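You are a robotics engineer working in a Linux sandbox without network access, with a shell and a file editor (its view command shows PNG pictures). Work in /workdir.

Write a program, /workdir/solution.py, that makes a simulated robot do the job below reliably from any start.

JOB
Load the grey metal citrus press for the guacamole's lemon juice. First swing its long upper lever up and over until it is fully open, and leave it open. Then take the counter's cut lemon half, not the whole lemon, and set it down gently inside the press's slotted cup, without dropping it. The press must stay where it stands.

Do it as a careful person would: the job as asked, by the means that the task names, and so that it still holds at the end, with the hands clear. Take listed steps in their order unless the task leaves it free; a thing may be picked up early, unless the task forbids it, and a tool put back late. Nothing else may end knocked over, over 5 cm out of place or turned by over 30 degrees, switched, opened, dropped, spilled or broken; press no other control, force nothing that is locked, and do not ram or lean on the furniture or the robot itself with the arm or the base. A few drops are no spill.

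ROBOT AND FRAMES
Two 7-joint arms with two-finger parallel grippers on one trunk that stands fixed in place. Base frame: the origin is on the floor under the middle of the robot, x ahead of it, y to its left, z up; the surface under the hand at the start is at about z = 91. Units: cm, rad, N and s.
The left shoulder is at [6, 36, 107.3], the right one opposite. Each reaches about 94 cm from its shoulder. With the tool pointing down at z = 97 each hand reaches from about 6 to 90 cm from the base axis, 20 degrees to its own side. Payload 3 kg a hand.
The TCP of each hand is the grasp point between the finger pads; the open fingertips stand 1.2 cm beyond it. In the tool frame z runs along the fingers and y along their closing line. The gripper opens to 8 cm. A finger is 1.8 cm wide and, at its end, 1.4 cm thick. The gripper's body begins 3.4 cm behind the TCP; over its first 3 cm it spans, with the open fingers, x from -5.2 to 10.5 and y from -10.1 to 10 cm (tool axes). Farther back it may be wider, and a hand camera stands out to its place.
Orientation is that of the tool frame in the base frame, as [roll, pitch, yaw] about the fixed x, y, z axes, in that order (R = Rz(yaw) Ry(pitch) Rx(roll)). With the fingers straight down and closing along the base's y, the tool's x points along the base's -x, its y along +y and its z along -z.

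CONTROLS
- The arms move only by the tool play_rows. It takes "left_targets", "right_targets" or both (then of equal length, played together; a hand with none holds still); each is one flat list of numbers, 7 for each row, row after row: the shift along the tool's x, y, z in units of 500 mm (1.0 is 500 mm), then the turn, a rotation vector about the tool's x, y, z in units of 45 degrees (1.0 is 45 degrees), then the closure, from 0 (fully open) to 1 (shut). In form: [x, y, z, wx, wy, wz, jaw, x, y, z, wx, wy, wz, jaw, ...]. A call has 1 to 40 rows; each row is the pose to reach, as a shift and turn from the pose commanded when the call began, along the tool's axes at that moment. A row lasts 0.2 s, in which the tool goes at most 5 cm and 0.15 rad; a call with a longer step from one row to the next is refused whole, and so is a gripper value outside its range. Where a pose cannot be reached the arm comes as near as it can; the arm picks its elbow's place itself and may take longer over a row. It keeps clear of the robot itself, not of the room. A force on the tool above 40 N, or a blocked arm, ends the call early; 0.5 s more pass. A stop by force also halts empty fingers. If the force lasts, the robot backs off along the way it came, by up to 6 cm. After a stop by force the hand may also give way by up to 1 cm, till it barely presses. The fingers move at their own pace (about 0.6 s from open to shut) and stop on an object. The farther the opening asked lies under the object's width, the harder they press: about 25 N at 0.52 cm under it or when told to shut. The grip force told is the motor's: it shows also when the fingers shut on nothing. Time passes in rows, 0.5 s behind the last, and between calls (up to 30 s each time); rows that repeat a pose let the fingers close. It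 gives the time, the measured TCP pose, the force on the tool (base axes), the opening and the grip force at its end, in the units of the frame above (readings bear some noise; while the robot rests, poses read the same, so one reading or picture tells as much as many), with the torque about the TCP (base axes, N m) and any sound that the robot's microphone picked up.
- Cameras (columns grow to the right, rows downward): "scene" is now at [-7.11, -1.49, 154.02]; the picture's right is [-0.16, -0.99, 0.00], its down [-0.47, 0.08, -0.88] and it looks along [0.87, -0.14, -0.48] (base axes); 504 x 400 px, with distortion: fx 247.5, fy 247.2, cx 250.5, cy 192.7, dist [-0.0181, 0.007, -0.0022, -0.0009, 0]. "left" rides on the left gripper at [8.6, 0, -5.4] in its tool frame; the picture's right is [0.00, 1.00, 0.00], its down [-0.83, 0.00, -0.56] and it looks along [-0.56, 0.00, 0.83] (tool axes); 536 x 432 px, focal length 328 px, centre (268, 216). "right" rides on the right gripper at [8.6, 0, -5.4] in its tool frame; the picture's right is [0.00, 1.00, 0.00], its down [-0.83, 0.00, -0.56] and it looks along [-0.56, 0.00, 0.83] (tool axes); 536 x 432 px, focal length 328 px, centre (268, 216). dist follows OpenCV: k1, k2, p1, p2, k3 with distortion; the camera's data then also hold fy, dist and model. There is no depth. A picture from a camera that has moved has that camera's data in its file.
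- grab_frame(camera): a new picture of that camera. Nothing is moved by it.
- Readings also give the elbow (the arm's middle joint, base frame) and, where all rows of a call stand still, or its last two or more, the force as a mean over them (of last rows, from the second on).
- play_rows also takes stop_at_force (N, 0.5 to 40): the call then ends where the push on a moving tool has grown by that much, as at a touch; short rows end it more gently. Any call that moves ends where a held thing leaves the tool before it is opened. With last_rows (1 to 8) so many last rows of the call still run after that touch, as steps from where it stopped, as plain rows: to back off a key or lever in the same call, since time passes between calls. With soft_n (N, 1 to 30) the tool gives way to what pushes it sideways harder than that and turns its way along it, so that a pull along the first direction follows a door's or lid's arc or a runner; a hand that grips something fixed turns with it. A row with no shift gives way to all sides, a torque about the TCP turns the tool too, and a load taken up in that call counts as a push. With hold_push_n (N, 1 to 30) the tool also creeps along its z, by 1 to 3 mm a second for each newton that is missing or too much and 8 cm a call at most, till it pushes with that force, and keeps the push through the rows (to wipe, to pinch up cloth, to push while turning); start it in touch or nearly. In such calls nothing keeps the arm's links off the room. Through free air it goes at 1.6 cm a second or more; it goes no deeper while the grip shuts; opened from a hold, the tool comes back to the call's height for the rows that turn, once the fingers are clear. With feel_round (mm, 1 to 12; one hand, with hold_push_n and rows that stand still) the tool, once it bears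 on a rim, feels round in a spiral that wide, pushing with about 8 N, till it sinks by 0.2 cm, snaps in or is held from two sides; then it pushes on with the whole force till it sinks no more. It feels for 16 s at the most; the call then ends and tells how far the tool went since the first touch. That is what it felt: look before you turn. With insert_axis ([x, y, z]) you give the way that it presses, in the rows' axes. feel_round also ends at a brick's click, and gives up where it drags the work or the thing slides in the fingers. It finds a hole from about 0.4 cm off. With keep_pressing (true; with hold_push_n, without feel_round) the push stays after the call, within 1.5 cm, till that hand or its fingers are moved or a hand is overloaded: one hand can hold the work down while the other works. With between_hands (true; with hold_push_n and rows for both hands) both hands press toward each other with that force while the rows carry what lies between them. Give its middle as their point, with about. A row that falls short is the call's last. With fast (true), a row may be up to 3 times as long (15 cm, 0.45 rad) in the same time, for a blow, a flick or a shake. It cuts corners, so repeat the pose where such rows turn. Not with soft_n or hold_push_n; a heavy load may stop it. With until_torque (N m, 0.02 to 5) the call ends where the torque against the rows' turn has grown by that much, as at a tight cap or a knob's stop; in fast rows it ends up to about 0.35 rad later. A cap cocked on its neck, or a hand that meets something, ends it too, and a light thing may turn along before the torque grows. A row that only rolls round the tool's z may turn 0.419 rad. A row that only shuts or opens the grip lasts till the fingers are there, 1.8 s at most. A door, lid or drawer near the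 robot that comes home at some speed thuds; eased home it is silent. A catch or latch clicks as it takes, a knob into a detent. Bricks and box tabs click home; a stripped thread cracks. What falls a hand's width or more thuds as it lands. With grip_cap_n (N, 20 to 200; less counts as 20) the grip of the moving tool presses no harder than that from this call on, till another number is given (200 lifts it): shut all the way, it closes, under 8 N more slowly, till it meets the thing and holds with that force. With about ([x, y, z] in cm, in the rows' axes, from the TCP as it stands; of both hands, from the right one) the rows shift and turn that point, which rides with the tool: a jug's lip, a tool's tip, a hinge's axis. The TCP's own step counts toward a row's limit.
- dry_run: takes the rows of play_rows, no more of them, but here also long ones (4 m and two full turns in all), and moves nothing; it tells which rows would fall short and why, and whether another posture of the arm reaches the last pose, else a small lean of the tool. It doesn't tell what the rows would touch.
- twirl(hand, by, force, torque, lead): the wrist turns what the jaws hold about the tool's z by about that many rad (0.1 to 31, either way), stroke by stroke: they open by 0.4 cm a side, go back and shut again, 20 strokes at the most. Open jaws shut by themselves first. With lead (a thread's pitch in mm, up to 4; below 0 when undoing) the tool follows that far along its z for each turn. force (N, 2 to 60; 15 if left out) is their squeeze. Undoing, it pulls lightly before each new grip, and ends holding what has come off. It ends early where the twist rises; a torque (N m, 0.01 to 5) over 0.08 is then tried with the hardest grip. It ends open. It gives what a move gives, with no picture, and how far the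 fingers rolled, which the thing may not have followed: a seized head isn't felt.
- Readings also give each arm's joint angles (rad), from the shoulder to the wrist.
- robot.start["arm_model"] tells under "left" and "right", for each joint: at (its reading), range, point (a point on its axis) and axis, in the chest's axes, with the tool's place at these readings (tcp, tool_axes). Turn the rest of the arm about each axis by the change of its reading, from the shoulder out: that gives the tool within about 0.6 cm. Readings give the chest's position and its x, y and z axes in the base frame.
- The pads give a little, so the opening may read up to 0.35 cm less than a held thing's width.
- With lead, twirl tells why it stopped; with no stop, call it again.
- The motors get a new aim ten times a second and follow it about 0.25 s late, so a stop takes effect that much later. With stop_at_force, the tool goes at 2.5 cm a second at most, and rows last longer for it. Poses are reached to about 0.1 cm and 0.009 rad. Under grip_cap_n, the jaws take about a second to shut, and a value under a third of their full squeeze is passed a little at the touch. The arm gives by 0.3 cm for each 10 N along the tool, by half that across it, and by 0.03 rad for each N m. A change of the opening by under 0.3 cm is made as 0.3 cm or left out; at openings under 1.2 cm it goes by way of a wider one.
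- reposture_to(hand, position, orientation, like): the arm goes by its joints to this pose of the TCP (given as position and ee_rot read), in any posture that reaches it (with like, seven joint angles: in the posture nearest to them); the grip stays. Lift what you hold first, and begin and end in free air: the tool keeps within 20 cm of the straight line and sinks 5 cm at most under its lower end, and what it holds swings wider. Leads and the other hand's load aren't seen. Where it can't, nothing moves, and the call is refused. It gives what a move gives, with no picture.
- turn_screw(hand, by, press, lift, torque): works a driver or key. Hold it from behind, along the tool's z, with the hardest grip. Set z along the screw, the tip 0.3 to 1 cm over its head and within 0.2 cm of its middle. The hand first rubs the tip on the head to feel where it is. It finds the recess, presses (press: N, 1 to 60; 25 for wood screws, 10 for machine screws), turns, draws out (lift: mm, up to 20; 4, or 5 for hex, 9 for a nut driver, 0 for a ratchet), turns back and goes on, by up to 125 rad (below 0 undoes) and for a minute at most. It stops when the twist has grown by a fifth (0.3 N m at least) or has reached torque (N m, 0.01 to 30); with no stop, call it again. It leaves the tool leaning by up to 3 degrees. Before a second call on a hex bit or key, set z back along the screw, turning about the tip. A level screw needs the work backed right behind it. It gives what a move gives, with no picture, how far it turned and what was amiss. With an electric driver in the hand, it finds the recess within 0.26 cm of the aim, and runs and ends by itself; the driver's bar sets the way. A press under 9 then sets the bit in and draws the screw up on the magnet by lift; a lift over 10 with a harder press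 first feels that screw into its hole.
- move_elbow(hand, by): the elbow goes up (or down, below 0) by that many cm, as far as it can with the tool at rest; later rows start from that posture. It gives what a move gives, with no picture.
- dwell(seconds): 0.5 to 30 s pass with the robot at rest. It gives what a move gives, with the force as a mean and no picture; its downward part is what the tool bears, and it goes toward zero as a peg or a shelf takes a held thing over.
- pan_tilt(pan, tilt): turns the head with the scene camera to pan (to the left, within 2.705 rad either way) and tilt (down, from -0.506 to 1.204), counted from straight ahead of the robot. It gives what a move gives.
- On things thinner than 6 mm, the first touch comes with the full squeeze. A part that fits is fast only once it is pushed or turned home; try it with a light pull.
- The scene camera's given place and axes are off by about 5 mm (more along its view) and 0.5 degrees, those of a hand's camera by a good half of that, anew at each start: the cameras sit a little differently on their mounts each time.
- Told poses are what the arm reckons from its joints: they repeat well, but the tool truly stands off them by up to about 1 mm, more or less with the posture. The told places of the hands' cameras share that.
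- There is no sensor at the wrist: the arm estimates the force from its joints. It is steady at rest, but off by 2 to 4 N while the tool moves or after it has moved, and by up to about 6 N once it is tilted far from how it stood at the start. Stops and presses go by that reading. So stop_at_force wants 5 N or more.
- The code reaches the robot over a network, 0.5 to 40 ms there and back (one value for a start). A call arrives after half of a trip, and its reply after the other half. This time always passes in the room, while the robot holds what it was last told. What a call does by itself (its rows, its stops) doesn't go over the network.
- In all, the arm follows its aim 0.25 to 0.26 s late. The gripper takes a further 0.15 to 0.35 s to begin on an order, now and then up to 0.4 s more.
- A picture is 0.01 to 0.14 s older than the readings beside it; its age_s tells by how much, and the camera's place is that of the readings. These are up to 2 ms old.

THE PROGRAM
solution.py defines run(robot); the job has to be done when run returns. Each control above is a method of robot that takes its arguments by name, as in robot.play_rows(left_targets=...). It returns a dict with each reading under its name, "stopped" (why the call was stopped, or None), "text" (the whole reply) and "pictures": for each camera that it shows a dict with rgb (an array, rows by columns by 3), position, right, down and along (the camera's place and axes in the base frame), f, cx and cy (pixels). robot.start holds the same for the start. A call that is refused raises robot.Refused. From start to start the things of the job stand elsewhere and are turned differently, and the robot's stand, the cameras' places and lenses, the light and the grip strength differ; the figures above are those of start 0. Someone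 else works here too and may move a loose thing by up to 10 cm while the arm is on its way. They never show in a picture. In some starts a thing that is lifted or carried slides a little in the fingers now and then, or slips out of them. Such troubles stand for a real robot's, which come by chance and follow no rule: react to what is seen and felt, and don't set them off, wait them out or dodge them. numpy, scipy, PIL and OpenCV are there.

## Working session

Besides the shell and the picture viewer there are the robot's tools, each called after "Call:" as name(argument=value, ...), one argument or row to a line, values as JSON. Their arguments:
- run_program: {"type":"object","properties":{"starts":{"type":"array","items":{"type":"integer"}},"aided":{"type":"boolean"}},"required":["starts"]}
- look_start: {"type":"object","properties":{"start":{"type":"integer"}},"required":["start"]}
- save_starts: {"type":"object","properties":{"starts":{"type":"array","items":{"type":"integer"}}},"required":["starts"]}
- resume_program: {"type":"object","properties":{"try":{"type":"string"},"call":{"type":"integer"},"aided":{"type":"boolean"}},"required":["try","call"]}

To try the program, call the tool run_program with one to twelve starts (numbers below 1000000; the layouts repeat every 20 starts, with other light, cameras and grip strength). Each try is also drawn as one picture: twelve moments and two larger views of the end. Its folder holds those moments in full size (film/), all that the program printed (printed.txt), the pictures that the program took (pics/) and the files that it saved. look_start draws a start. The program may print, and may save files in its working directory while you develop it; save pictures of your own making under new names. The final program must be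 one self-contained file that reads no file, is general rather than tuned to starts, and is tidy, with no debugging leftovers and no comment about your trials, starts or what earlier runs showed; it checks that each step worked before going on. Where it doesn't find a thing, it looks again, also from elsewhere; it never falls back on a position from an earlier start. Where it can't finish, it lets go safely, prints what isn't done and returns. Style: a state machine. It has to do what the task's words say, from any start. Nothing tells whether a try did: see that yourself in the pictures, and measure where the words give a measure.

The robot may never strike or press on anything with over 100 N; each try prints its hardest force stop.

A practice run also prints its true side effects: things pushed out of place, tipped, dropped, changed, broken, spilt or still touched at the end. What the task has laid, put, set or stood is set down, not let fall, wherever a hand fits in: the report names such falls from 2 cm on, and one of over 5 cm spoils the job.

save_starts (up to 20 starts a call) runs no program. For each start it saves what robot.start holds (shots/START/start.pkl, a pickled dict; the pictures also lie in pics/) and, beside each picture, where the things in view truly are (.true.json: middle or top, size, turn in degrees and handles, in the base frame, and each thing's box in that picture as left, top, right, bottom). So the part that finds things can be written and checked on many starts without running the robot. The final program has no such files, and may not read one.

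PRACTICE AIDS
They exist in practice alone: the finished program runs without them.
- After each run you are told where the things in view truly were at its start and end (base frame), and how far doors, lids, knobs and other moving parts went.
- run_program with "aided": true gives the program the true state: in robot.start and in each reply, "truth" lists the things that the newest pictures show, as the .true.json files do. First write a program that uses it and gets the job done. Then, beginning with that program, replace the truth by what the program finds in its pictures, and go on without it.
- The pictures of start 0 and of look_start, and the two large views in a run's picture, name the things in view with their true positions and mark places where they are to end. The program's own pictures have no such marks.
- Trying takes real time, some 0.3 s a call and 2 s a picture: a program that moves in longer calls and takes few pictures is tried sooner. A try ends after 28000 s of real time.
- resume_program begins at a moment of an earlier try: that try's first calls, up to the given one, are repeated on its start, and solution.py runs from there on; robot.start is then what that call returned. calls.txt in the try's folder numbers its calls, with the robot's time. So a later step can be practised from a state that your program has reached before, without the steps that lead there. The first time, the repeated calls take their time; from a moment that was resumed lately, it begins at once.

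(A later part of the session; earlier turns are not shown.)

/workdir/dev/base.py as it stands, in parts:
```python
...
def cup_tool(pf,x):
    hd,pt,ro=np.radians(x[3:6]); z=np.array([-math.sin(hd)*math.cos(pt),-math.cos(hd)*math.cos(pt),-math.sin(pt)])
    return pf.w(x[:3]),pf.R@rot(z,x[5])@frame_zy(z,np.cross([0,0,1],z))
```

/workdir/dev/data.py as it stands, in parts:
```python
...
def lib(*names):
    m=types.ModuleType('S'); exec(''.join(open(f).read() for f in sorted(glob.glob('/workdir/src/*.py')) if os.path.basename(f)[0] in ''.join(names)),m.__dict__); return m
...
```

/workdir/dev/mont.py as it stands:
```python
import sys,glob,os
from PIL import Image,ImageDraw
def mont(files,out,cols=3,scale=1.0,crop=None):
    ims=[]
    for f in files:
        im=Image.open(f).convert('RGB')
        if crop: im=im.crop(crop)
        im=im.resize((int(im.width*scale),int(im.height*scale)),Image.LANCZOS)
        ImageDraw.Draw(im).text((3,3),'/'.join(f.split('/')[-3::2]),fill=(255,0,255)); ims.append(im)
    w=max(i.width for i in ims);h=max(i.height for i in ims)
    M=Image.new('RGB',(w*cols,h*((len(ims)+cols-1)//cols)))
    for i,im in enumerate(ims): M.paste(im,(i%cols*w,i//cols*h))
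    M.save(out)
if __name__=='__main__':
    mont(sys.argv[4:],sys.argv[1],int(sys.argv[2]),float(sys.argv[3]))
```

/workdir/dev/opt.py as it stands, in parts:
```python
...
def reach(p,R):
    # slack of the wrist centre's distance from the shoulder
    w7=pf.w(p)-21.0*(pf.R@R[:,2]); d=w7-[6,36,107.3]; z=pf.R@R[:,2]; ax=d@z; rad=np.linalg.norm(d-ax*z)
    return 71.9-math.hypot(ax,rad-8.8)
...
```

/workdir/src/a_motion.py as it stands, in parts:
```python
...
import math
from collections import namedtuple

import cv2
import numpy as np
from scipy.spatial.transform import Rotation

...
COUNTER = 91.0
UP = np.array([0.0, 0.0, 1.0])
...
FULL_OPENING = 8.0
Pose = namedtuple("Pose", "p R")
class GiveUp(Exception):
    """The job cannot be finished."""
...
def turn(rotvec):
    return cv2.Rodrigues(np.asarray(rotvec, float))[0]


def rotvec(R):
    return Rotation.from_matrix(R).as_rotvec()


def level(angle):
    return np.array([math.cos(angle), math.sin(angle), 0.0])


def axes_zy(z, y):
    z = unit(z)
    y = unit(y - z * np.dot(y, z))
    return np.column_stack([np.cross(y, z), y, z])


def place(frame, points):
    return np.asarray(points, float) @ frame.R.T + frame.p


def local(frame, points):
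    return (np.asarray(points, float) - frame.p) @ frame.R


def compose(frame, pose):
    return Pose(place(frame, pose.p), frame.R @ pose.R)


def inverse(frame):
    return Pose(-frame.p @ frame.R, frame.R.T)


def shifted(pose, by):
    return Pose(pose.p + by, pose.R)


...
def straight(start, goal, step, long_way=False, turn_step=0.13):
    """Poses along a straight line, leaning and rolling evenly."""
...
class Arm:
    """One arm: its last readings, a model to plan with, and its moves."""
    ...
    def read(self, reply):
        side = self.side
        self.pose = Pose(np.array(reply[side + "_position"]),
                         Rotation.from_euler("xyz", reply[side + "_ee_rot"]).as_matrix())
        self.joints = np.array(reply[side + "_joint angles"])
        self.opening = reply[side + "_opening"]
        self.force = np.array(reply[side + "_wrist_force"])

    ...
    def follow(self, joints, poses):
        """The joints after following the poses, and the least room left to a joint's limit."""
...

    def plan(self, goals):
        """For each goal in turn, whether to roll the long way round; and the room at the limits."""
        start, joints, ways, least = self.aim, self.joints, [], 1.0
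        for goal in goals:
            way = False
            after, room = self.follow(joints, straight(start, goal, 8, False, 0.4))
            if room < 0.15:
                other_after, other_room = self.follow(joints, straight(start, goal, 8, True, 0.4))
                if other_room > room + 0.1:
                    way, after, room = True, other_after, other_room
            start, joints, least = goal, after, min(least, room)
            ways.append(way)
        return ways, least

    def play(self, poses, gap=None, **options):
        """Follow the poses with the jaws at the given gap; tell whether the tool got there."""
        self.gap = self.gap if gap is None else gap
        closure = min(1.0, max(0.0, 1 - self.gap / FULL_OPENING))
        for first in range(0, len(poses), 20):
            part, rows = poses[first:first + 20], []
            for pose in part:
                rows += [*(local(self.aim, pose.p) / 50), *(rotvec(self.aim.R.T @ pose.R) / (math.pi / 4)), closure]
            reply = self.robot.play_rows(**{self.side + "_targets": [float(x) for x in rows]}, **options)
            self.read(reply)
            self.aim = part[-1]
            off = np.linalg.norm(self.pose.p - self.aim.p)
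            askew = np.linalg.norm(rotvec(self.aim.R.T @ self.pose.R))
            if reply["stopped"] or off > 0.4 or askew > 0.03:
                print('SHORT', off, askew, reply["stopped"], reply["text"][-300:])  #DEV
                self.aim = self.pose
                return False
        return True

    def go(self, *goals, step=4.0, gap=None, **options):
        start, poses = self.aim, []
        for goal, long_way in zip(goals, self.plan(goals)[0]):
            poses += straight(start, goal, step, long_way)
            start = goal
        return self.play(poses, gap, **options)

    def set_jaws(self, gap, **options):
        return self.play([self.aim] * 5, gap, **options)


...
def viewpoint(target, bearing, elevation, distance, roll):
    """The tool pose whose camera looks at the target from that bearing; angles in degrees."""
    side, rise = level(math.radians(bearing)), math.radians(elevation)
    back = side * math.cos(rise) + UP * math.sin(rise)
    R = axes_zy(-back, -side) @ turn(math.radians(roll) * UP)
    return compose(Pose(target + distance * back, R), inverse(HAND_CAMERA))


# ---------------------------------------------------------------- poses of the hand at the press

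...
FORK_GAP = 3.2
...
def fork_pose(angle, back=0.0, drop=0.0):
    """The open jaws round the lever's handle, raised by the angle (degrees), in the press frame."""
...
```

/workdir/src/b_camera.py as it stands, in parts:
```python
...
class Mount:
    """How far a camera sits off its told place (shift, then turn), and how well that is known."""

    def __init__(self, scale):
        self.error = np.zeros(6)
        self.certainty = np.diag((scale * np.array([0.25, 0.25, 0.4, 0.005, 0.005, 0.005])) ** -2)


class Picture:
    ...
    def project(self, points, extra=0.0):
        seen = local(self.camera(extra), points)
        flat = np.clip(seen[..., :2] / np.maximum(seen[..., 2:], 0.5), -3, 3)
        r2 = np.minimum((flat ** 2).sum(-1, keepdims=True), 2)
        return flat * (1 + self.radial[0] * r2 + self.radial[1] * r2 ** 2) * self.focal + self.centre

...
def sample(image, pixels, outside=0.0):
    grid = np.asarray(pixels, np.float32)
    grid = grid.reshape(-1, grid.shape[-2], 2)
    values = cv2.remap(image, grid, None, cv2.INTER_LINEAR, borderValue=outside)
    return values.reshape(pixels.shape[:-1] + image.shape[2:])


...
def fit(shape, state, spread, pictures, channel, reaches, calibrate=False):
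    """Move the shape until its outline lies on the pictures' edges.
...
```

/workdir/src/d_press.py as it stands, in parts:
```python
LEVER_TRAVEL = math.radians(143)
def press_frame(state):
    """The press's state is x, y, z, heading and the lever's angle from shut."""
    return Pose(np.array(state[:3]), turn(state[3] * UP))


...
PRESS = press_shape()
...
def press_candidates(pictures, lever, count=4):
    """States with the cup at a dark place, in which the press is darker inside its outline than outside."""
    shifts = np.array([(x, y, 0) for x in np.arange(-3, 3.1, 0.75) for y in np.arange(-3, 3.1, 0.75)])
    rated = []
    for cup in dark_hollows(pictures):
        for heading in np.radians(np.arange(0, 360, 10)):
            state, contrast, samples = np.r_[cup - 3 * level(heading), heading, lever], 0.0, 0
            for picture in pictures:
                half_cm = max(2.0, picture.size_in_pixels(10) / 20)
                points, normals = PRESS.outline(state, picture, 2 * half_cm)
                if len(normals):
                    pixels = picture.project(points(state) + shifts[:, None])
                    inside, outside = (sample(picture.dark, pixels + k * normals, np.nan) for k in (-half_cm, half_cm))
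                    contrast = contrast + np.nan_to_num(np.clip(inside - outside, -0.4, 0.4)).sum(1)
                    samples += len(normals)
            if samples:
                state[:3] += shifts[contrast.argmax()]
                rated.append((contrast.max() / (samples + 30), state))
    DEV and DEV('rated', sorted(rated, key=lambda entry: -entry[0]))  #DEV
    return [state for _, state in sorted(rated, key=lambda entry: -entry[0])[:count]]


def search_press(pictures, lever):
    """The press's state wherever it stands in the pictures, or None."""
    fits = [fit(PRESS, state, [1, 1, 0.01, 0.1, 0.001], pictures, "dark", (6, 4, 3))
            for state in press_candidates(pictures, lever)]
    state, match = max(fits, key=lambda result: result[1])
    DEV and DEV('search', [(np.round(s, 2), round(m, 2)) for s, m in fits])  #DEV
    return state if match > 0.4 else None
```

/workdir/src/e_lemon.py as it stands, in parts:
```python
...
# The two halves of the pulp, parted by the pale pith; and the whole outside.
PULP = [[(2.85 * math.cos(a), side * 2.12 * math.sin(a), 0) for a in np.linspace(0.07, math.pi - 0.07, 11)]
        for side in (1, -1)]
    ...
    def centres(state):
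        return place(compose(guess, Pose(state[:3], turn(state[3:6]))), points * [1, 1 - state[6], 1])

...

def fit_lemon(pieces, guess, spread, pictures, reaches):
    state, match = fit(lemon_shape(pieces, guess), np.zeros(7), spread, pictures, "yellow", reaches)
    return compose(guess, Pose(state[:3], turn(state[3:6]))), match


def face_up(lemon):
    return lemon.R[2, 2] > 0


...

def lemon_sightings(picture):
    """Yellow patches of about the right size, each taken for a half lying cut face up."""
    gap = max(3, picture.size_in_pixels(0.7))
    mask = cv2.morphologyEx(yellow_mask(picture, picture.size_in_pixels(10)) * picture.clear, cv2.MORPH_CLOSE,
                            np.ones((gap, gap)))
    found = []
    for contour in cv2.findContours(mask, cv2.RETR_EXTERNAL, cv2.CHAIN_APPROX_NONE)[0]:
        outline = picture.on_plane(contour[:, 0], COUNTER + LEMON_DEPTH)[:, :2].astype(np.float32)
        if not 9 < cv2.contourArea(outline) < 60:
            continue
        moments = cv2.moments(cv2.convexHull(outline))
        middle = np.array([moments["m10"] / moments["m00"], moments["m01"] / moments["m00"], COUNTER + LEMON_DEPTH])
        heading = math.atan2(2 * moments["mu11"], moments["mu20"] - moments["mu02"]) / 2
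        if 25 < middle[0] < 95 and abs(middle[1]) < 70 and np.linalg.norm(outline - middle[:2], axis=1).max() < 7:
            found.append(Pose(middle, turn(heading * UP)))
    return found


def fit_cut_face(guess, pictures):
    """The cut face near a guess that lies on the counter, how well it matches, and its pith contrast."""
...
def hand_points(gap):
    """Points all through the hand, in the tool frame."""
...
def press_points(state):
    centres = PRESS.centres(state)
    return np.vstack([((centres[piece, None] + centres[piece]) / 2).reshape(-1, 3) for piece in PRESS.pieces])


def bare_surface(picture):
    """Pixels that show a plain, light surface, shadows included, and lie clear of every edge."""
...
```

View /tmp/m.png

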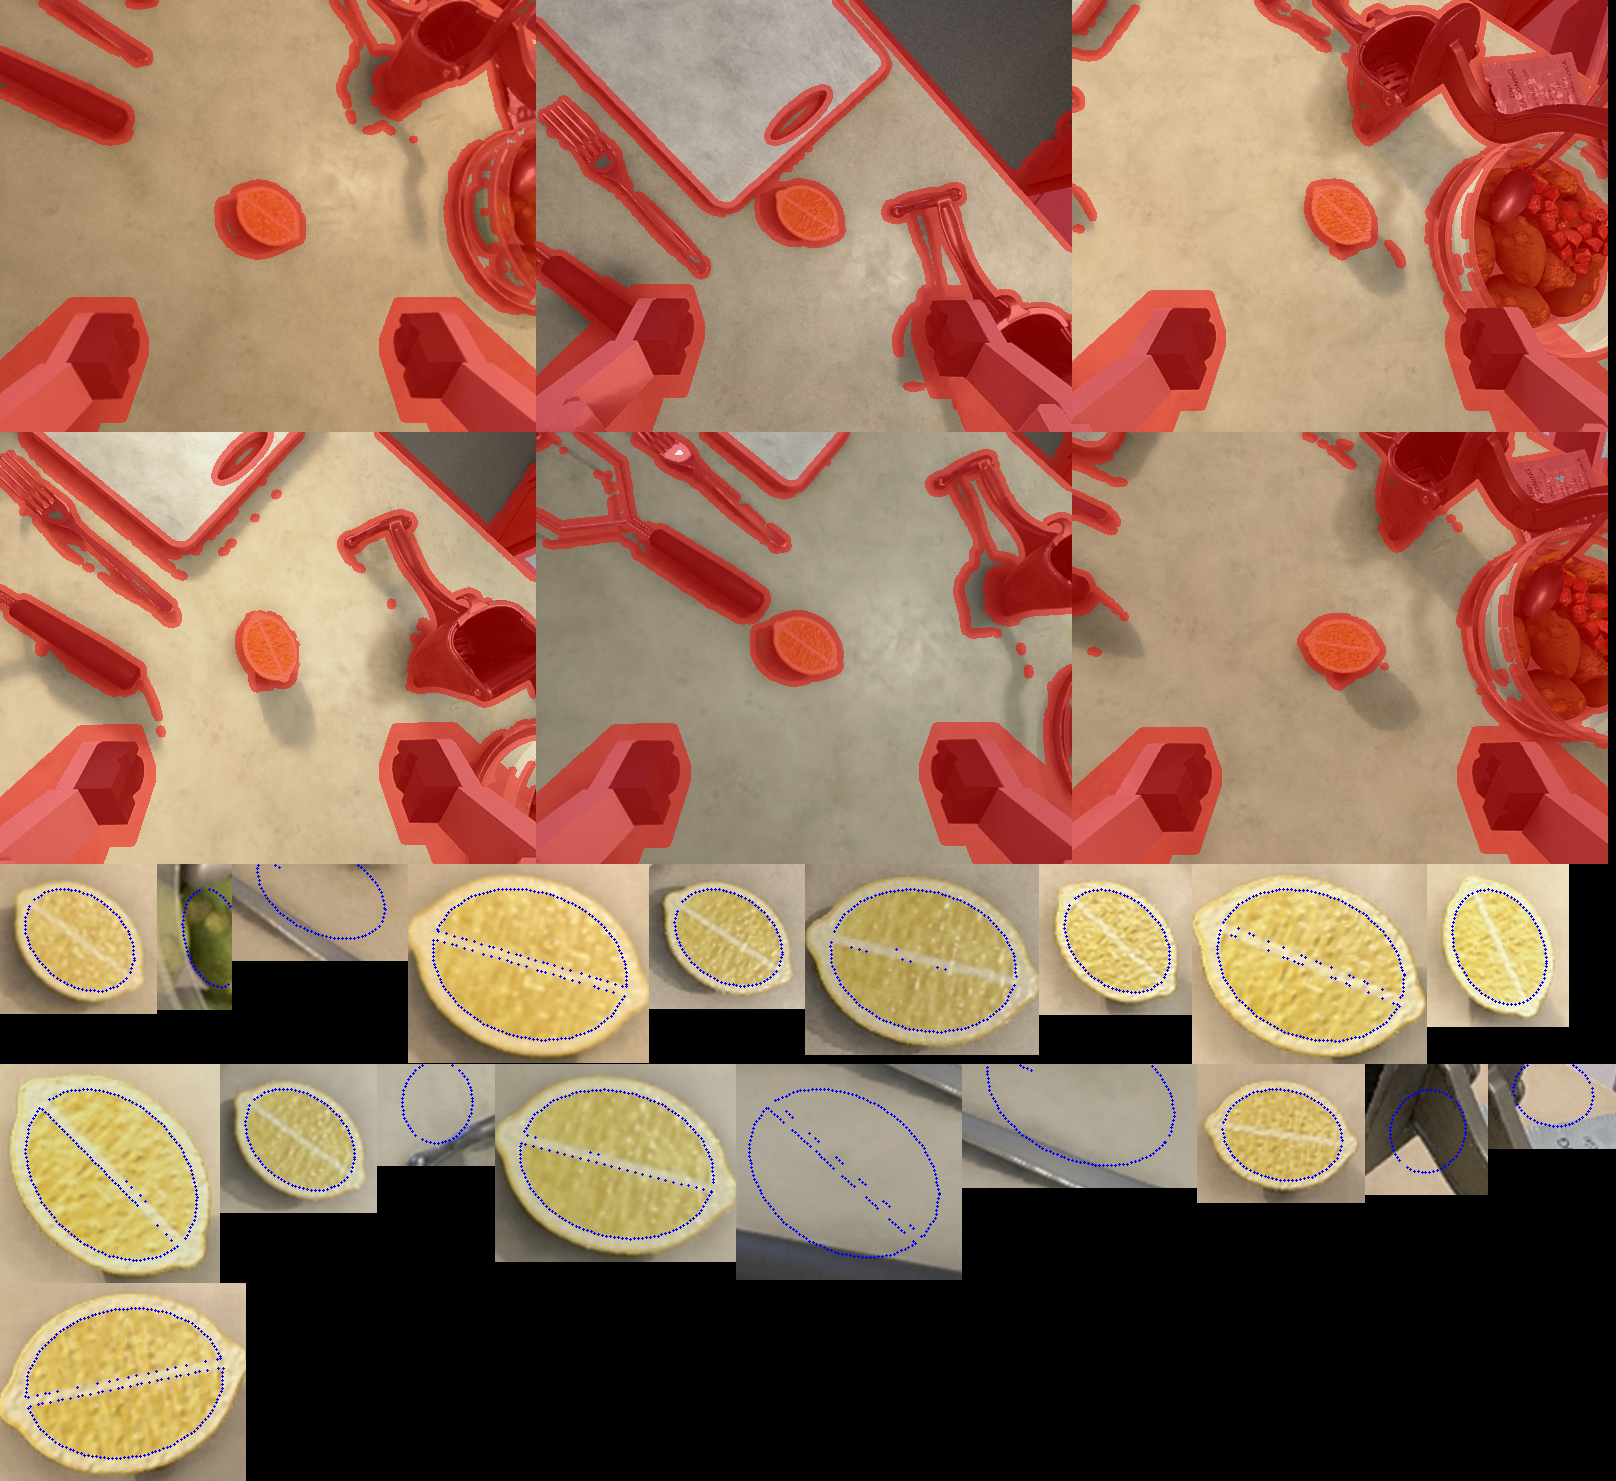

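```bash
cd /workdir && python3 - <<'E'
f='/workdir/src/a_motion.py'; s=open(f).read()
s=s.replace("from collections import namedtuple\n","from collections import Counter, namedtuple\n").replace("from scipy.spatial.transform import Rotation","from scipy.spatial import cKDTree\nfrom scipy.spatial.transform import Rotation")
a=s.index("    def plan(self, goals):"); b=s.index("    def play(self")
s=s[:a]+'''    def plan(self, goals, step=4.0):
        """The poses on the way through the goals, rolling the way the wrist can; and the room at the limits."""
        start, joints, poses, least = self.aim, self.joints, [], 1.0
        for goal in goals:
            long_way = False
            after, room = self.follow(joints, straight(start, goal, 8, False, 0.4))
            if room < 0.15:
                other_after, other_room = self.follow(joints, straight(start, goal, 8, True, 0.4))
                if other_room > room + 0.1:
                    long_way, after, room = True, other_after, other_room
            poses += straight(start, goal, step, long_way)
            start, joints, least = goal, after, min(least, room)
        return poses, least

'''+s[b:]
a=s.index("    def go(self"); b=s.index("    def set_jaws")
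s=s[:a]+'''    def slide(self, *goals, step=1.0, gap=None, **options):
        """Short straight moves close to things."""
        poses = []
        for start, goal in zip((self.aim,) + goals, goals):
            poses += straight(start, goal, step)
        return self.play(poses, gap, **options)

'''+s[b:]
s=s.replace('''print('SHORT', off, askew, reply["stopped"], reply["text"][-300:])  #DEV''','''DEV and DEV('SHORT', round(off, 2), round(askew, 3), reply["stopped"], [l for l in reply["text"].split('\\n') if not l.startswith(('left_', 'right_', 'chest', 'head'))])  #DEV''')
s=s.replace("# ---------------------------------------------------------------- poses of the hand at the press","# ---------------------------------------------------------------- poses of the hand")
s=s.rstrip('\n')+'''


GRIP_GAP = 7.0
GRIP_FORCE = 20
RELEASE_GAP = 5.3
GRIP_PITCH = 46
GRIP_BEHIND_MIDDLE = 1.7


def grip_pose(lemon, heading, pitch, behind):
    """The jaws across the lemon, slanting down along the heading, with the camera on top."""
    ahead, pitch = level(heading), math.radians(pitch)
    R = axes_zy(ahead * math.cos(pitch) - UP * math.sin(pitch), np.cross(ahead, UP))
    pads = lemon.p - behind * ahead + UP * (-0.25 if face_up(lemon) else 1.45)
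    return Pose(pads - 0.35 * R[:, 2], R)


def cup_pose():
    """The hand as deep in the cup as it fits, the lemon hanging from it, in the press frame."""
    along = -level(math.radians(90 - 54.8)) * math.cos(math.radians(39.8)) - UP * math.sin(math.radians(39.8))
    return Pose(np.array([4.17, 0.15, 9.47]), axes_zy(along, np.cross(UP, along)) @ turn(math.radians(10.55) * UP))


CUP_WAY = np.array([(3, 1, 7.5), (1, 0, 6), (0.8, 0, 4.5), (0.3, 0, 2), (0, 0, 0)])


'''
open(f,'w').write(s)
f='/workdir/src/e_lemon.py'; s=open(f).read()
s=s.replace("2.85 * math.cos(a), side * 2.12","2.82 * math.cos(a), side * 2.1")
open(f,'w').write(s)
E
cat > src/f_job.py <<'E'
# ---------------------------------------------------------------- the job

LOOKOUTS = [(66, 2), (64, 28), (64, -24), (44, 2)]
OVER_CLUTTER = COUNTER + 11.5
MOST_VISITS = 12


class Job:
    """Each state is a method that does one step, checks it, and returns the next state."""

    def __init__(self, robot):
        self.robot = robot
        self.arm, self.other_arm = Arm(robot, "left"), Arm(robot, "right")
        self.mounts = {"left": Mount(1), "right": Mount(1)}
        self.press = None
        self.lemon = None
        self.in_hand = None
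        self.lever_open = self.loaded = False
        self.leads, self.ruled_out, self.views = [], [], []
        self.failed_grips = []

    def run(self):
        state, visits = self.make_room, Counter()
        try:
            while state:
                visits[state.__name__] += 1
                DEV and DEV('STATE', state.__name__)  #DEV
                if visits[state.__name__] > MOST_VISITS:
                    raise GiveUp("the step '%s' keeps failing" % state.__name__.replace("_", " "))
                state = state()
        except (GiveUp, self.robot.Refused) as trouble:
            self.let_go_safely()
            left = [step for step, done in (("opening the lever", self.lever_open),
                                            ("setting the lemon half in the cup", self.loaded)) if not done]
            print("Not done: %s (%s)." % (" and ".join(left) or "moving the hand clear", trouble))

    # ---- looking and moving

    def look(self, camera="left"):
        reply = self.robot.grab_frame(camera=camera)
        DEV and DEV('PIC', camera, reply, self)  #DEV
        arm = self.arm if camera == "left" else self.other_arm
        return Picture(reply["pictures"][camera], self.mounts[camera], arm.opening)

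    def clear_of_press(self, poses, margin):
        if self.press is None:
            return True
        hand = hand_points(FULL_OPENING)
        points = np.vstack([place(pose, hand) for pose in poses])
        return np.isinf(cKDTree(press_points(self.press)).query(points, distance_upper_bound=margin)[0]).all()

    def route(self, goal):
        """Poses that lead to the goal over the things on the counter and round the press, or None."""
        hand = hand_points(FULL_OPENING)

        def lowest(pose):
            return place(pose, hand)[:, 2].min()

        start = self.arm.aim
        floor = min(OVER_CLUTTER, lowest(start), lowest(goal)) - 0.3
        for height in (0, 18, 24, 30, 36):
            raised = [shifted(pose, UP * (COUNTER + height - pose.p[2])) for pose in (start, goal)
                      if pose.p[2] < COUNTER + height]
            poses, room = self.arm.plan(raised + [goal])
            away = [pose for pose in poses if min(np.linalg.norm((pose.p - end.p)[:2]) for end in (start, goal)) > 3]
            if (room >= 0 and min(map(lowest, poses)) > floor and self.clear_of_press(poses, 1.5)
                    and all(lowest(pose) > OVER_CLUTTER for pose in away)):
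                return poses
        return None

    def travel(self, goal, gap=None):
        poses = self.route(goal)
        DEV and poses is None and DEV('no route', goal.p)  #DEV
        return poses is not None and self.arm.play(poses, gap)

    def look_at(self, target, distance, *views):
        """A picture from the first of the views (bearing from the shoulder's side, elevation, roll) in reach."""
        toward = self.arm.shoulder - target
        bearing = math.degrees(math.atan2(toward[1], toward[0]))
        for aside, elevation, roll in views + ((0, 65, 120), (30, 55, 150), (0, 45, 90), (30, 45, -90)):
            if self.travel(viewpoint(target, bearing + aside, elevation, distance, roll), FULL_OPENING):
                return self.look()
        return None

    def look_at_press(self, *views):
        pictures = [self.look_at(place(press_frame(self.press), [6.5, 0, 6]), 27.5, view) for view in views]
        return [picture for picture in pictures if picture]

    def lookouts(self, first=None):
        """Wide pictures of the counter, from one place after another."""
        for x, y in ([] if first is None else [first[:2]]) + LOOKOUTS:
            picture = self.look_at(np.array([x, y, COUNTER]), 46, (0, 72, 120))
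            if picture:
                yield picture

    def press_stayed(self, picture):
        """Check the press in a picture from close by, and follow a slight shift."""
        state, match = fit(PRESS, self.press, [0.4, 0.4, 0.01, 0.02, 0.005], [picture], "dark", (14, 6, 4, 3))
        moved = np.linalg.norm(PRESS.centres(state) - PRESS.centres(self.press), axis=1).max()
        DEV and DEV('stayed', state - self.press, match, moved)  #DEV
        return match > 0.5 and moved < 0.6

    def at_press(self, pose):
        return compose(press_frame(self.press), pose)

    # ---- states: the press

    def make_room(self):
        """Put the other hand aside, where its camera overlooks the counter."""
        poses, _ = self.other_arm.plan([viewpoint(np.array([66, 0, COUNTER]), -120, 42, 78, 0)])
        self.other_arm.play(poses, FULL_OPENING)
        return self.find_press

    def find_press(self):
        for picture in self.lookouts(self.press):
            for lever in sorted((0.0, LEVER_TRAVEL), reverse=self.lever_open):
                state = search_press([picture], lever)
                if state is not None:
                    self.press = state
                    if self.measure_press():
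                        return self.find_lemon if self.lever_open else self.open_lever
        raise GiveUp("the press was not found")

    def measure_press(self):
        """Fit the press and the camera's mount to close pictures taken with the hand rolled three ways."""
        pictures = self.look_at_press((5, 60, -90), (0, 78, 150), (-10, 62, 90))
        if len(pictures) < 2:
            return False
        results = []
        for depth in (0.0, -0.7, 0.7):
            mount = Mount(1, depth)
            for picture in pictures:
                picture.mount = mount
            results.append((*fit(PRESS, self.press, [1.5, 1.5, 0.12, 0.1, 0.03], pictures, "dark",
                                 (30, 14, 8, 5, 4, 3, 3), calibrate=True), mount))
        state, match, mount = max(results, key=lambda result: result[1])
        DEV and DEV('press', state, [round(r[1], 2) for r in results], mount.error)  #DEV
        if match < 0.65:
            return False
        self.press, self.mounts["left"] = state, mount
        self.lever_open = state[4] > LEVER_TRAVEL - 0.06
        return True

    def open_lever(self):
        """Slip the open jaws round the handle and carry it along its arc to the stop."""
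        first = max(0.0, math.degrees(self.press[4])) if self.press[4] > 0.05 else 0.0
        ready = self.at_press(fork_pose(first, back=8, drop=0.6))
        if press_frame(self.press).R[:, 1] @ (self.arm.shoulder - ready.p) < 0 or not self.travel(ready, FORK_GAP):
            raise GiveUp("the lever cannot be reached")
        if not self.press_stayed(self.look()):
            return self.find_press
        if self.arm.slide(self.at_press(fork_pose(first, drop=0.6)), stop_at_force=10):
            self.arm.slide(self.at_press(fork_pose(first - 2)), step=0.3)
            self.arm.play([self.at_press(fork_pose(angle)) for angle in [*np.arange(first, 139, 3), 139, 140, 140]])
        self.press[4] = LEVER_TRAVEL
        backward = -self.arm.aim.R[:, 2]
        self.arm.slide(shifted(self.arm.aim, 5 * backward), step=0.7)
        self.arm.slide(shifted(self.arm.aim, 7 * backward), step=3)
        return self.check_lever

    def refit_press(self, pictures):
        """Measure the press anew, with the lever wherever it is."""
        for lever in np.linspace(LEVER_TRAVEL, 0, 12)[[0, 11, 1, 2, 3, 4, 5, 6, 7, 8, 9, 10]]:
            state, match = fit(PRESS, [*self.press[:4], lever], [1, 1, 0.05, 0.1, 0.1], pictures, "dark",
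                               (24, 12, 8, 5, 4, 3, 3))
            DEV and DEV('refit', state, match)  #DEV
            if match > 0.72:
                self.press, self.lever_open = state, state[4] > LEVER_TRAVEL - 0.06
                return True
        return False

    def check_lever(self):
        pictures = self.look_at_press((0, 76, 150), (-10, 62, 90))
        if not pictures or not self.refit_press(pictures):
            return self.find_press
        return self.find_lemon if self.lever_open else self.open_lever

    # ---- states: taking the lemon half

    def find_lemon(self):
        self.failed_grips = []
        for wide in self.lookouts(None if self.lemon is None else self.lemon.p):
            ranked = sorted((fit_cut_face(guess, [wide]) for guess in lemon_sightings(wide)),
                            key=lambda result: -result[1] - 2 * result[2])
            DEV and DEV('sightings', [(np.round(l.p[:2], 1), round(m, 2), round(p, 2)) for l, m, p in ranked])  #DEV
            for guess, match, pith in ranked[:2]:
                if match + 2 * pith > 0.6 and self.measure_lemon(guess):
                    self.views += [wide, self.look("right")]
                    return self.choose_grip
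        raise GiveUp("the lemon half was not found")

    def measure_lemon(self, guess):
        picture = self.look_at(guess.p, 28, (0, 78, 130))
        if not picture:
            return False
        for sighting in sorted(lemon_sightings(picture), key=lambda pose: np.linalg.norm(pose.p - guess.p)):
            lemon, match, pith = fit_cut_face(sighting, [picture])
            DEV and DEV('lemon', lemon.p, math.degrees(math.atan2(lemon.R[1, 0], lemon.R[0, 0])), match, pith)  #DEV
            if match > 0.7 and pith > 0.15:
                self.lemon, self.views = lemon, [picture]
                return True
        return False

    def clutter(self, grip):
        """How many low points of the hand are not seen against a bare surface in any picture."""
        points = place(grip, hand_points(GRIP_GAP))
        points = points[(points[:, 2] < OVER_CLUTTER - 1) & (np.linalg.norm(points - self.lemon.p, axis=1) > 4.2)]
        free = sum(sample(bare, picture.project(points)) for picture, bare in zip(self.views, self.bare))
        return int(np.sum(free == 0))

    def rate_grip(self, grip):
        above = [shifted(grip, height * UP) for height in (14, 7, 0)]
        room = self.arm.plan(above)[1]
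        cost = self.clutter(grip) + 10 * max(0.0, 0.4 - room)
        if room < 0 or not self.clear_of_press(above, 1.2):
            cost = math.inf
        DEV and DEV('grip', np.degrees(math.atan2(grip.R[1, 2], grip.R[0, 2])), room, self.clutter(grip), cost)  #DEV
        return cost

    def choose_grip(self):
        self.bare = [bare_surface(picture) for picture in self.views]
        heading = math.atan2(self.lemon.R[1, 0], self.lemon.R[0, 0])
        options = [(heading + end, GRIP_PITCH, GRIP_BEHIND_MIDDLE) for end in (0, math.pi)]
        costs = [self.rate_grip(grip_pose(self.lemon, *option)) for option in options]
        if min(costs) == math.inf:
            raise GiveUp("the lemon half cannot be reached")
        self.grip = options[int(np.argmin(costs))]
        return self.take_lemon

    def take_lemon(self):
        """Come down over the lemon, look once more just above it, and close the jaws."""
        heading, pitch, behind = self.grip
        if not self.travel(shifted(grip_pose(self.lemon, *self.grip), 12 * UP), GRIP_GAP):
            return self.find_lemon
        self.arm.slide(shifted(grip_pose(self.lemon, *self.grip), 4 * UP), step=2)
        lemon, match = fit_lemon(PULP, self.lemon, [0.5, 0.5, 0.15, 0.03, 0.03, 0.1, 0.01], [self.look()], (24, 10, 5, 4, 3))
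        DEV and DEV('last look', lemon.p - self.lemon.p, match)  #DEV
        if match < 0.5 or np.linalg.norm(lemon.p - self.lemon.p) > 1.0:
            self.arm.slide(shifted(self.arm.aim, 8 * UP), step=3)
            return self.find_lemon
        heading += rotvec(lemon.R @ self.lemon.R.T)[2]
        self.lemon = lemon
        self.picked_at = grip_pose(lemon, heading, pitch, behind)
        if not self.arm.slide(shifted(self.picked_at, 2.5 * UP), self.picked_at, step=0.6, stop_at_force=10):
            self.arm.slide(shifted(self.arm.aim, 12 * UP), step=3)
            return self.find_lemon
        self.arm.set_jaws(0.0, grip_cap_n=GRIP_FORCE)
        self.in_hand = compose(inverse(self.arm.aim), lemon)
        return self.lift_lemon

    def holding(self):
        return 1.5 < self.arm.opening < 5.6

    def see_in_hand(self, picture):
        """Measure how the lemon sits in the jaws; False if it is not there."""
        lemon, match = fit_lemon(PULP, compose(self.arm.pose, self.in_hand), [0.6, 0.2, 0.3, 0.1, 0.15, 0.15, 0.2],
                                 [picture], (36, 24, 16, 10, 6, 5, 4))
        in_hand = compose(inverse(self.arm.pose), lemon)
        DEV and DEV('in hand', local(self.in_hand, in_hand.p), np.degrees(rotvec(self.in_hand.R.T @ in_hand.R)), match, self.arm.opening)  #DEV
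        if match > 0.3:
            self.in_hand = in_hand
        return self.holding()

    def lift_lemon(self):
        if self.holding():
            self.arm.slide(shifted(self.arm.aim, 3 * UP), step=0.8)
        if not self.holding() or not self.see_in_hand(self.look()):
            return self.lost_lemon
        return self.carry_lemon

    def lost_lemon(self):
        self.in_hand = None
        self.arm.set_jaws(GRIP_GAP)
        self.arm.slide(shifted(self.arm.aim, UP * max(0.0, COUNTER + 18 - self.arm.aim.p[2])), step=3)
        self.robot.dwell(seconds=2)
        return self.check_cup

    # ---- states: loading the cup

    def carry_lemon(self):
        self.travel(self.at_press(shifted(cup_pose(), CUP_WAY[0])))
        if not self.holding():
            return self.lost_lemon
        picture = self.look()
        self.see_in_hand(picture)
        self.press_stayed(picture)
        return self.lower_lemon

    def lower_lemon(self):
        self.arm.slide(*[self.at_press(shifted(cup_pose(), by)) for by in CUP_WAY[1:3]], step=0.8)
        self.see_in_hand(self.look())
        self.arm.slide(*[self.at_press(shifted(cup_pose(), by)) for by in CUP_WAY[3:]], step=0.4, stop_at_force=8)
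        self.look()
        return self.release_lemon

    def release_lemon(self):
        self.arm.set_jaws(RELEASE_GAP)
        self.in_hand = None
        self.arm.slide(*[self.at_press(shifted(cup_pose(), by)) for by in CUP_WAY[-2::-1]], step=0.8)
        return self.check_cup

    def check_cup(self):
        pictures = self.look_at_press((-10, 62, 90), (0, 76, 150))
        self.refit_press(pictures)
        self.loaded = True
        return None

    def let_go_safely(self):
        pass


def run(robot):
    DEV and DEV('START', robot)  #DEV
    Job(robot).run()
E
python3 - <<'E'
f='/workdir/src/b_camera.py'; s=open(f).read()
s=s.replace('''    def __init__(self, scale):
        self.error = np.zeros(6)''','''    def __init__(self, scale, depth=0.0):
        self.error = np.array([0, 0, depth, 0, 0, 0], float)''')
open(f,'w').write(s)
f='/workdir/src/d_press.py'; s=open(f).read()
s=s.replace("    DEV and DEV('rated', sorted(rated, key=lambda entry: -entry[0]))  #DEV\n","").replace("match > 0.4 else","match > 0.65 else")
open(f,'w').write(s)
E
cat > dev/hook.py <<'E'


import json as _json, time as _time
_log = []; _t0 = _time.process_time(); _n = [0]
def _f(v):
    if isinstance(v, np.ndarray): return '[' + ' '.join('%.2f' % x for x in v.ravel()) + ']'
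    if isinstance(v, (float, np.floating)): return '%.2f' % v
    if isinstance(v, (list, tuple)): return '(' + ' '.join(_f(x) for x in v) + ')'
    return str(v)
def DEV(tag, *a):
    if tag == 'START': return
    if tag == 'PIC':
        cam, r, job = a; T = {t['name']: t for t in r.get('truth', [])}; _n[0] += 1
        _log.append(dict(cam=cam, tag=str(_n[0]), truth=[x for x in T.values() if any(k in x['name'] for k in ('press', 'lemon', 'strain'))], p=list(job.arm.pose.p), R=job.arm.pose.R.tolist(), gap=job.arm.opening, mount=list(job.mounts['left'].error), press=None if job.press is None else list(job.press),
                         in_hand=job.in_hand and [list(job.in_hand.p), job.in_hand.R.tolist()]))
        _json.dump(_log, open('log.json', 'w'))
        a = [_n[0], cam, job.arm.pose.p, 'F', job.arm.force]
        if 'citrus press lever' in T: t = T['citrus press lever']; a += ['T', t['pivot'], math.atan2(t['axis'][1], t['axis'][0]) - math.pi / 2, t['now']]
        if 'lemon half' in T:
            c = np.array(T['lemon half']['centre']); a += ['L', c]
            if job.in_hand is not None: a += ['true-in-hand', local(compose(job.arm.pose, job.in_hand), c) + [0, 0, .9]]
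            if job.press is not None and np.linalg.norm(c[:2] - job.press[:2]) < 8: a += ['in press', local(press_frame(job.press), c)]
    open('dev.txt', 'a').write('%5.1f %s %s\n' % (_time.process_time() - _t0, tag, ' '.join(_f(v) for v in a)))
E
cat > dev/build.sh <<'E'
#!/bin/bash
cd /workdir
if [ "$1" = final ]; then cat src/*.py | grep -v '#DEV' > solution.py; else cat src/*.py dev/hook.py $1 > solution.py; fi
python3 -m py_compile solution.py && wc -l solution.py
E
chmod +x dev/build.sh; dev/build.sh; cd dev; python3 -c "
from data import *; import base
S=lib('abcdef'); p,R=base.cup_tool(base.PF(0,0,0,0),[4.17,0.15,9.47,54.8,39.8,10.55]); q=S.cup_pose(); print(np.abs(R-q.R).max(),len(S.hand_points(8)),len(S.press_points([0,0,0,0,0])))"
```

```text
989 solution.py
1.1102230246251565e-16 735 1112
```

Call:
run_program(
  starts=[0],
  aided=true,
)

```text
start 0: the program ran to its end; ended at 96 s after 49 calls; force stops 0; side effects: none; picture: runs/011_start0/film.png
truly, at the start (base frame, cm): citrus press lever middle [82.4, -1.6, 99.4], turned to 143.0 degrees (shut 143.0, open 0.0); lemon half middle [57.8, 3.7, 92.6]; peeled avocado half middle [71.9, -23.5, 95.0]; peeled avocado half middle [67.4, -26.4, 92.9]; green chilli piece middle [73.3, -28.6, 95.4]; tomato piece middle [74.0, -29.0, 96.0]; tomato piece middle [73.7, -27.6, 95.4]; tomato piece middle [74.5, -26.2, 95.5]; tomato piece middle [73.3, -30.1, 95.4]; peeled avocado half middle [70.8, -19.7, 92.9]; green chilli piece middle [74.6, -30.7, 96.0]; tomato piece middle [75.6, -29.8, 96.3]; tomato piece middle [75.4, -27.7, 95.8]; avocado chunk middle [71.7, -27.9, 93.7]; tomato piece middle [76.6, -28.4, 96.2]; tomato piece middle [76.0, -31.3, 96.5]
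truly, at the end (base frame, cm): citrus press lever middle [78.2, -9.5, 104.0], turned to -0.0 degrees (shut 143.0, open 0.0); lemon half middle [80.3, -4.3, 96.5]; citrus press cup top [81.3, -3.7, 93.6], turned -118.0 degrees; slotted strainer middle [82.3, -2.3, 96.2], turned -118.0 degrees; citrus press middle [84.2, 1.8, 96.0], turned -118.0 degrees; tablespoon middle [82.6, -21.5, 97.2], turned 169.0 degrees; peeled avocado half middle [77.2, -19.9, 92.9]; peeled avocado half middle [70.8, -19.7, 92.9]; tomato piece middle [79.1, -22.3, 95.3]; tomato piece middle [76.9, -22.7, 95.3]; tomato piece middle [80.8, -21.6, 94.4]; peeled avocado half middle [71.9, -23.5, 95.0]; tomato piece middle [78.8, -24.2, 95.5]; tomato piece middle [77.3, -24.3, 95.2]; avocado chunk middle [78.9, -23.4, 93.7]; tomato piece middle [75.9, -24.9, 95.1]
truly, parts that move: citrus press lever turns from 143 (shut) to 0 (open) degrees: 143 at the start, -0 to 143 on the way, -0 at the end; pepper mill head turns from 0 (shut) to 360 (open) degrees: 0 at the start, 0 to 0 on the way, 0 at the end
```

```bash
cd /workdir; cut -c1-250 runs/011_start0/dev.txt; python3 dev/mont.py /tmp/m.png 4 0.75 $(ls runs/011_start0/pics/*.png | tail -n 12)
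```

```text
  0.0 STATE make_room
  0.1 STATE find_press
  0.1 PIC 1 left [52.68 5.46 125.26] F [-2.10 2.20 -1.30] T (80.00 -6.20 100.20) 1.10 143.00 L [57.80 3.70 92.60]
  2.6 search (([79.96 -6.09 91.00 1.09 -0.00] 0.89) ([80.23 -6.23 91.00 1.12 -0.00] 0.88) ([78.17 -5.48 91.00 0.93 -0.00] 0.42) ([102.30 -18.39 91.00 4.70 0.00] 0.32))
  2.7 PIC 2 left [75.86 6.64 112.74] F [-1.20 -1.90 0.40] T (80.00 -6.20 100.20) 1.10 143.00 L [57.80 3.70 92.60]
  2.7 PIC 3 left [75.57 0.90 114.07] F [-1.40 0.80 -1.50] T (80.00 -6.20 100.20) 1.10 143.00 L [57.80 3.70 92.60]
  2.8 PIC 4 left [73.60 1.37 113.03] F [-0.70 -0.20 -0.70] T (80.00 -6.20 100.20) 1.10 143.00 L [57.80 3.70 92.60]
  3.4 press [80.03 -6.20 91.05 1.10 -0.00] (0.88 0.77 0.88) [0.07 -0.10 0.39 0.00 0.00 -0.00]
  3.4 STATE open_lever
  3.4 PIC 5 left [81.99 10.54 103.78] F [-1.30 0.00 -0.40] T (80.00 -6.20 100.20) 1.10 143.00 L [57.80 3.70 92.60]
  3.5 stayed [0.00 0.08 -0.00 0.01 0.00] 0.80 0.20
  3.5 STATE check_lever
  3.5 PIC 6 left [75.02 1.12 113.87] F [-2.50 1.00 0.10] T (80.00 -6.20 100.20) 1.08 -0.00 L [57.80 3.70 92.60]
  3.6 PIC 7 left [73.71 1.24 113.12] F [-0.40 -0.50 -1.10] T (80.00 -6.20 100.20) 1.08 -0.00 L [57.80 3.70 92.60]
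  3.7 refit [80.05 -6.20 91.04 1.08 2.49] 0.81
  3.7 STATE find_lemon
  3.7 PIC 8 left [52.71 5.50 125.19] F [-1.20 -0.10 -1.60] T (80.00 -6.20 100.20) 1.08 -0.00 L [57.80 3.70 92.60]
  4.0 sightings (([57.80 3.70] 0.94 0.35) ([94.90 -14.50] 0.26 -0.00) ([85.70 -10.10] 0.19 -0.03) ([62.70 33.00] 0.07 0.00) ([70.00 -42.70] 0.00 -0.00) ([92.60 -33.10] 0.02 -0.05))
  4.0 PIC 9 left [50.69 4.58 111.19] F [-1.80 0.40 -0.40] T (80.00 -6.20 100.20) 1.08 -0.00 L [57.80 3.70 92.60]
  4.0 lemon [57.83 3.70 93.48] 81.37 0.88 0.33
  4.0 PIC 10 right [50.69 4.58 111.19] F [-1.80 0.40 -0.40] T (80.00 -6.20 100.20) 1.08 -0.00 L [57.80 3.70 92.60]
  4.1 STATE choose_grip
  4.1 grip 81.37 0.82 2 2.00
  4.2 grip -98.63 0.69 2 2.00
  4.2 STATE take_lemon
  4.2 PIC 11 left [57.51 1.78 97.42] F [1.90 -0.70 0.90] T (80.00 -6.20 100.20) 1.08 -0.00 L [57.80 3.70 92.60]
  4.3 last look [-0.01 -0.02 -0.01] 0.97
  4.3 STATE lift_lemon
  4.3 PIC 12 left [57.55 1.79 96.49] F [1.00 0.10 -1.40] T (80.00 -6.20 100.20) 1.08 -0.00 L [57.80 3.70 95.40] true-in-hand [-0.02 0.01 -0.19]
  4.4 in hand [-0.03 -0.05 -0.08] [-1.02 -0.36 0.02] 0.88 3.78
  4.4 STATE carry_lemon
  4.4 PIC 13 left [82.42 0.64 108.04] F [0.20 -2.50 0.50] T (80.00 -6.20 100.20) 1.08 -0.00 L [82.70 -0.60 106.30] true-in-hand [-0.09 0.04 -0.15] in press [6.19 0.30 15.26]
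  4.5 in hand [-0.01 -0.01 -0.02] [-0.07 -0.52 -0.19] 0.84 3.78
  4.5 stayed [0.01 0.25 -0.00 0.00 0.00] 0.39 0.27
  4.5 STATE lower_lemon
  4.5 PIC 14 left [82.29 -1.71 104.98] F [-0.50 -1.80 -0.90] T (80.00 -6.20 100.20) 1.08 -0.00 L [82.60 -3.00 103.20] true-in-hand [-0.04 0.03 -0.18] in press [4.03 -0.74 12.16]
  4.6 in hand [-0.01 0.02 -0.05] [0.30 -0.91 -0.05] 0.82 3.78
  4.6 PIC 15 left [81.83 -2.39 100.48] F [-0.70 -1.80 1.20] T (80.00 -6.20 100.20) 1.08 -0.00 L [82.10 -3.70 98.70] true-in-hand [-0.05 0.05 -0.14] in press [3.17 -0.63 7.66]
  4.6 STATE release_lemon
  4.6 STATE check_cup
  4.7 PIC 16 left [73.85 1.19 113.15] F [-0.80 0.20 -1.30] T (80.00 -6.30 100.20) 1.08 -0.00 L [80.30 -4.30 96.50] in press [1.80 0.67 5.46]
  4.7 PIC 17 left [75.18 1.05 113.87] F [-2.20 1.20 -1.90] T (80.00 -6.30 100.20) 1.08 -0.00 L [80.30 -4.30 96.50] in press [1.80 0.67 5.46]
  4.8 refit [80.04 -6.20 91.05 1.08 2.49] 0.80
```

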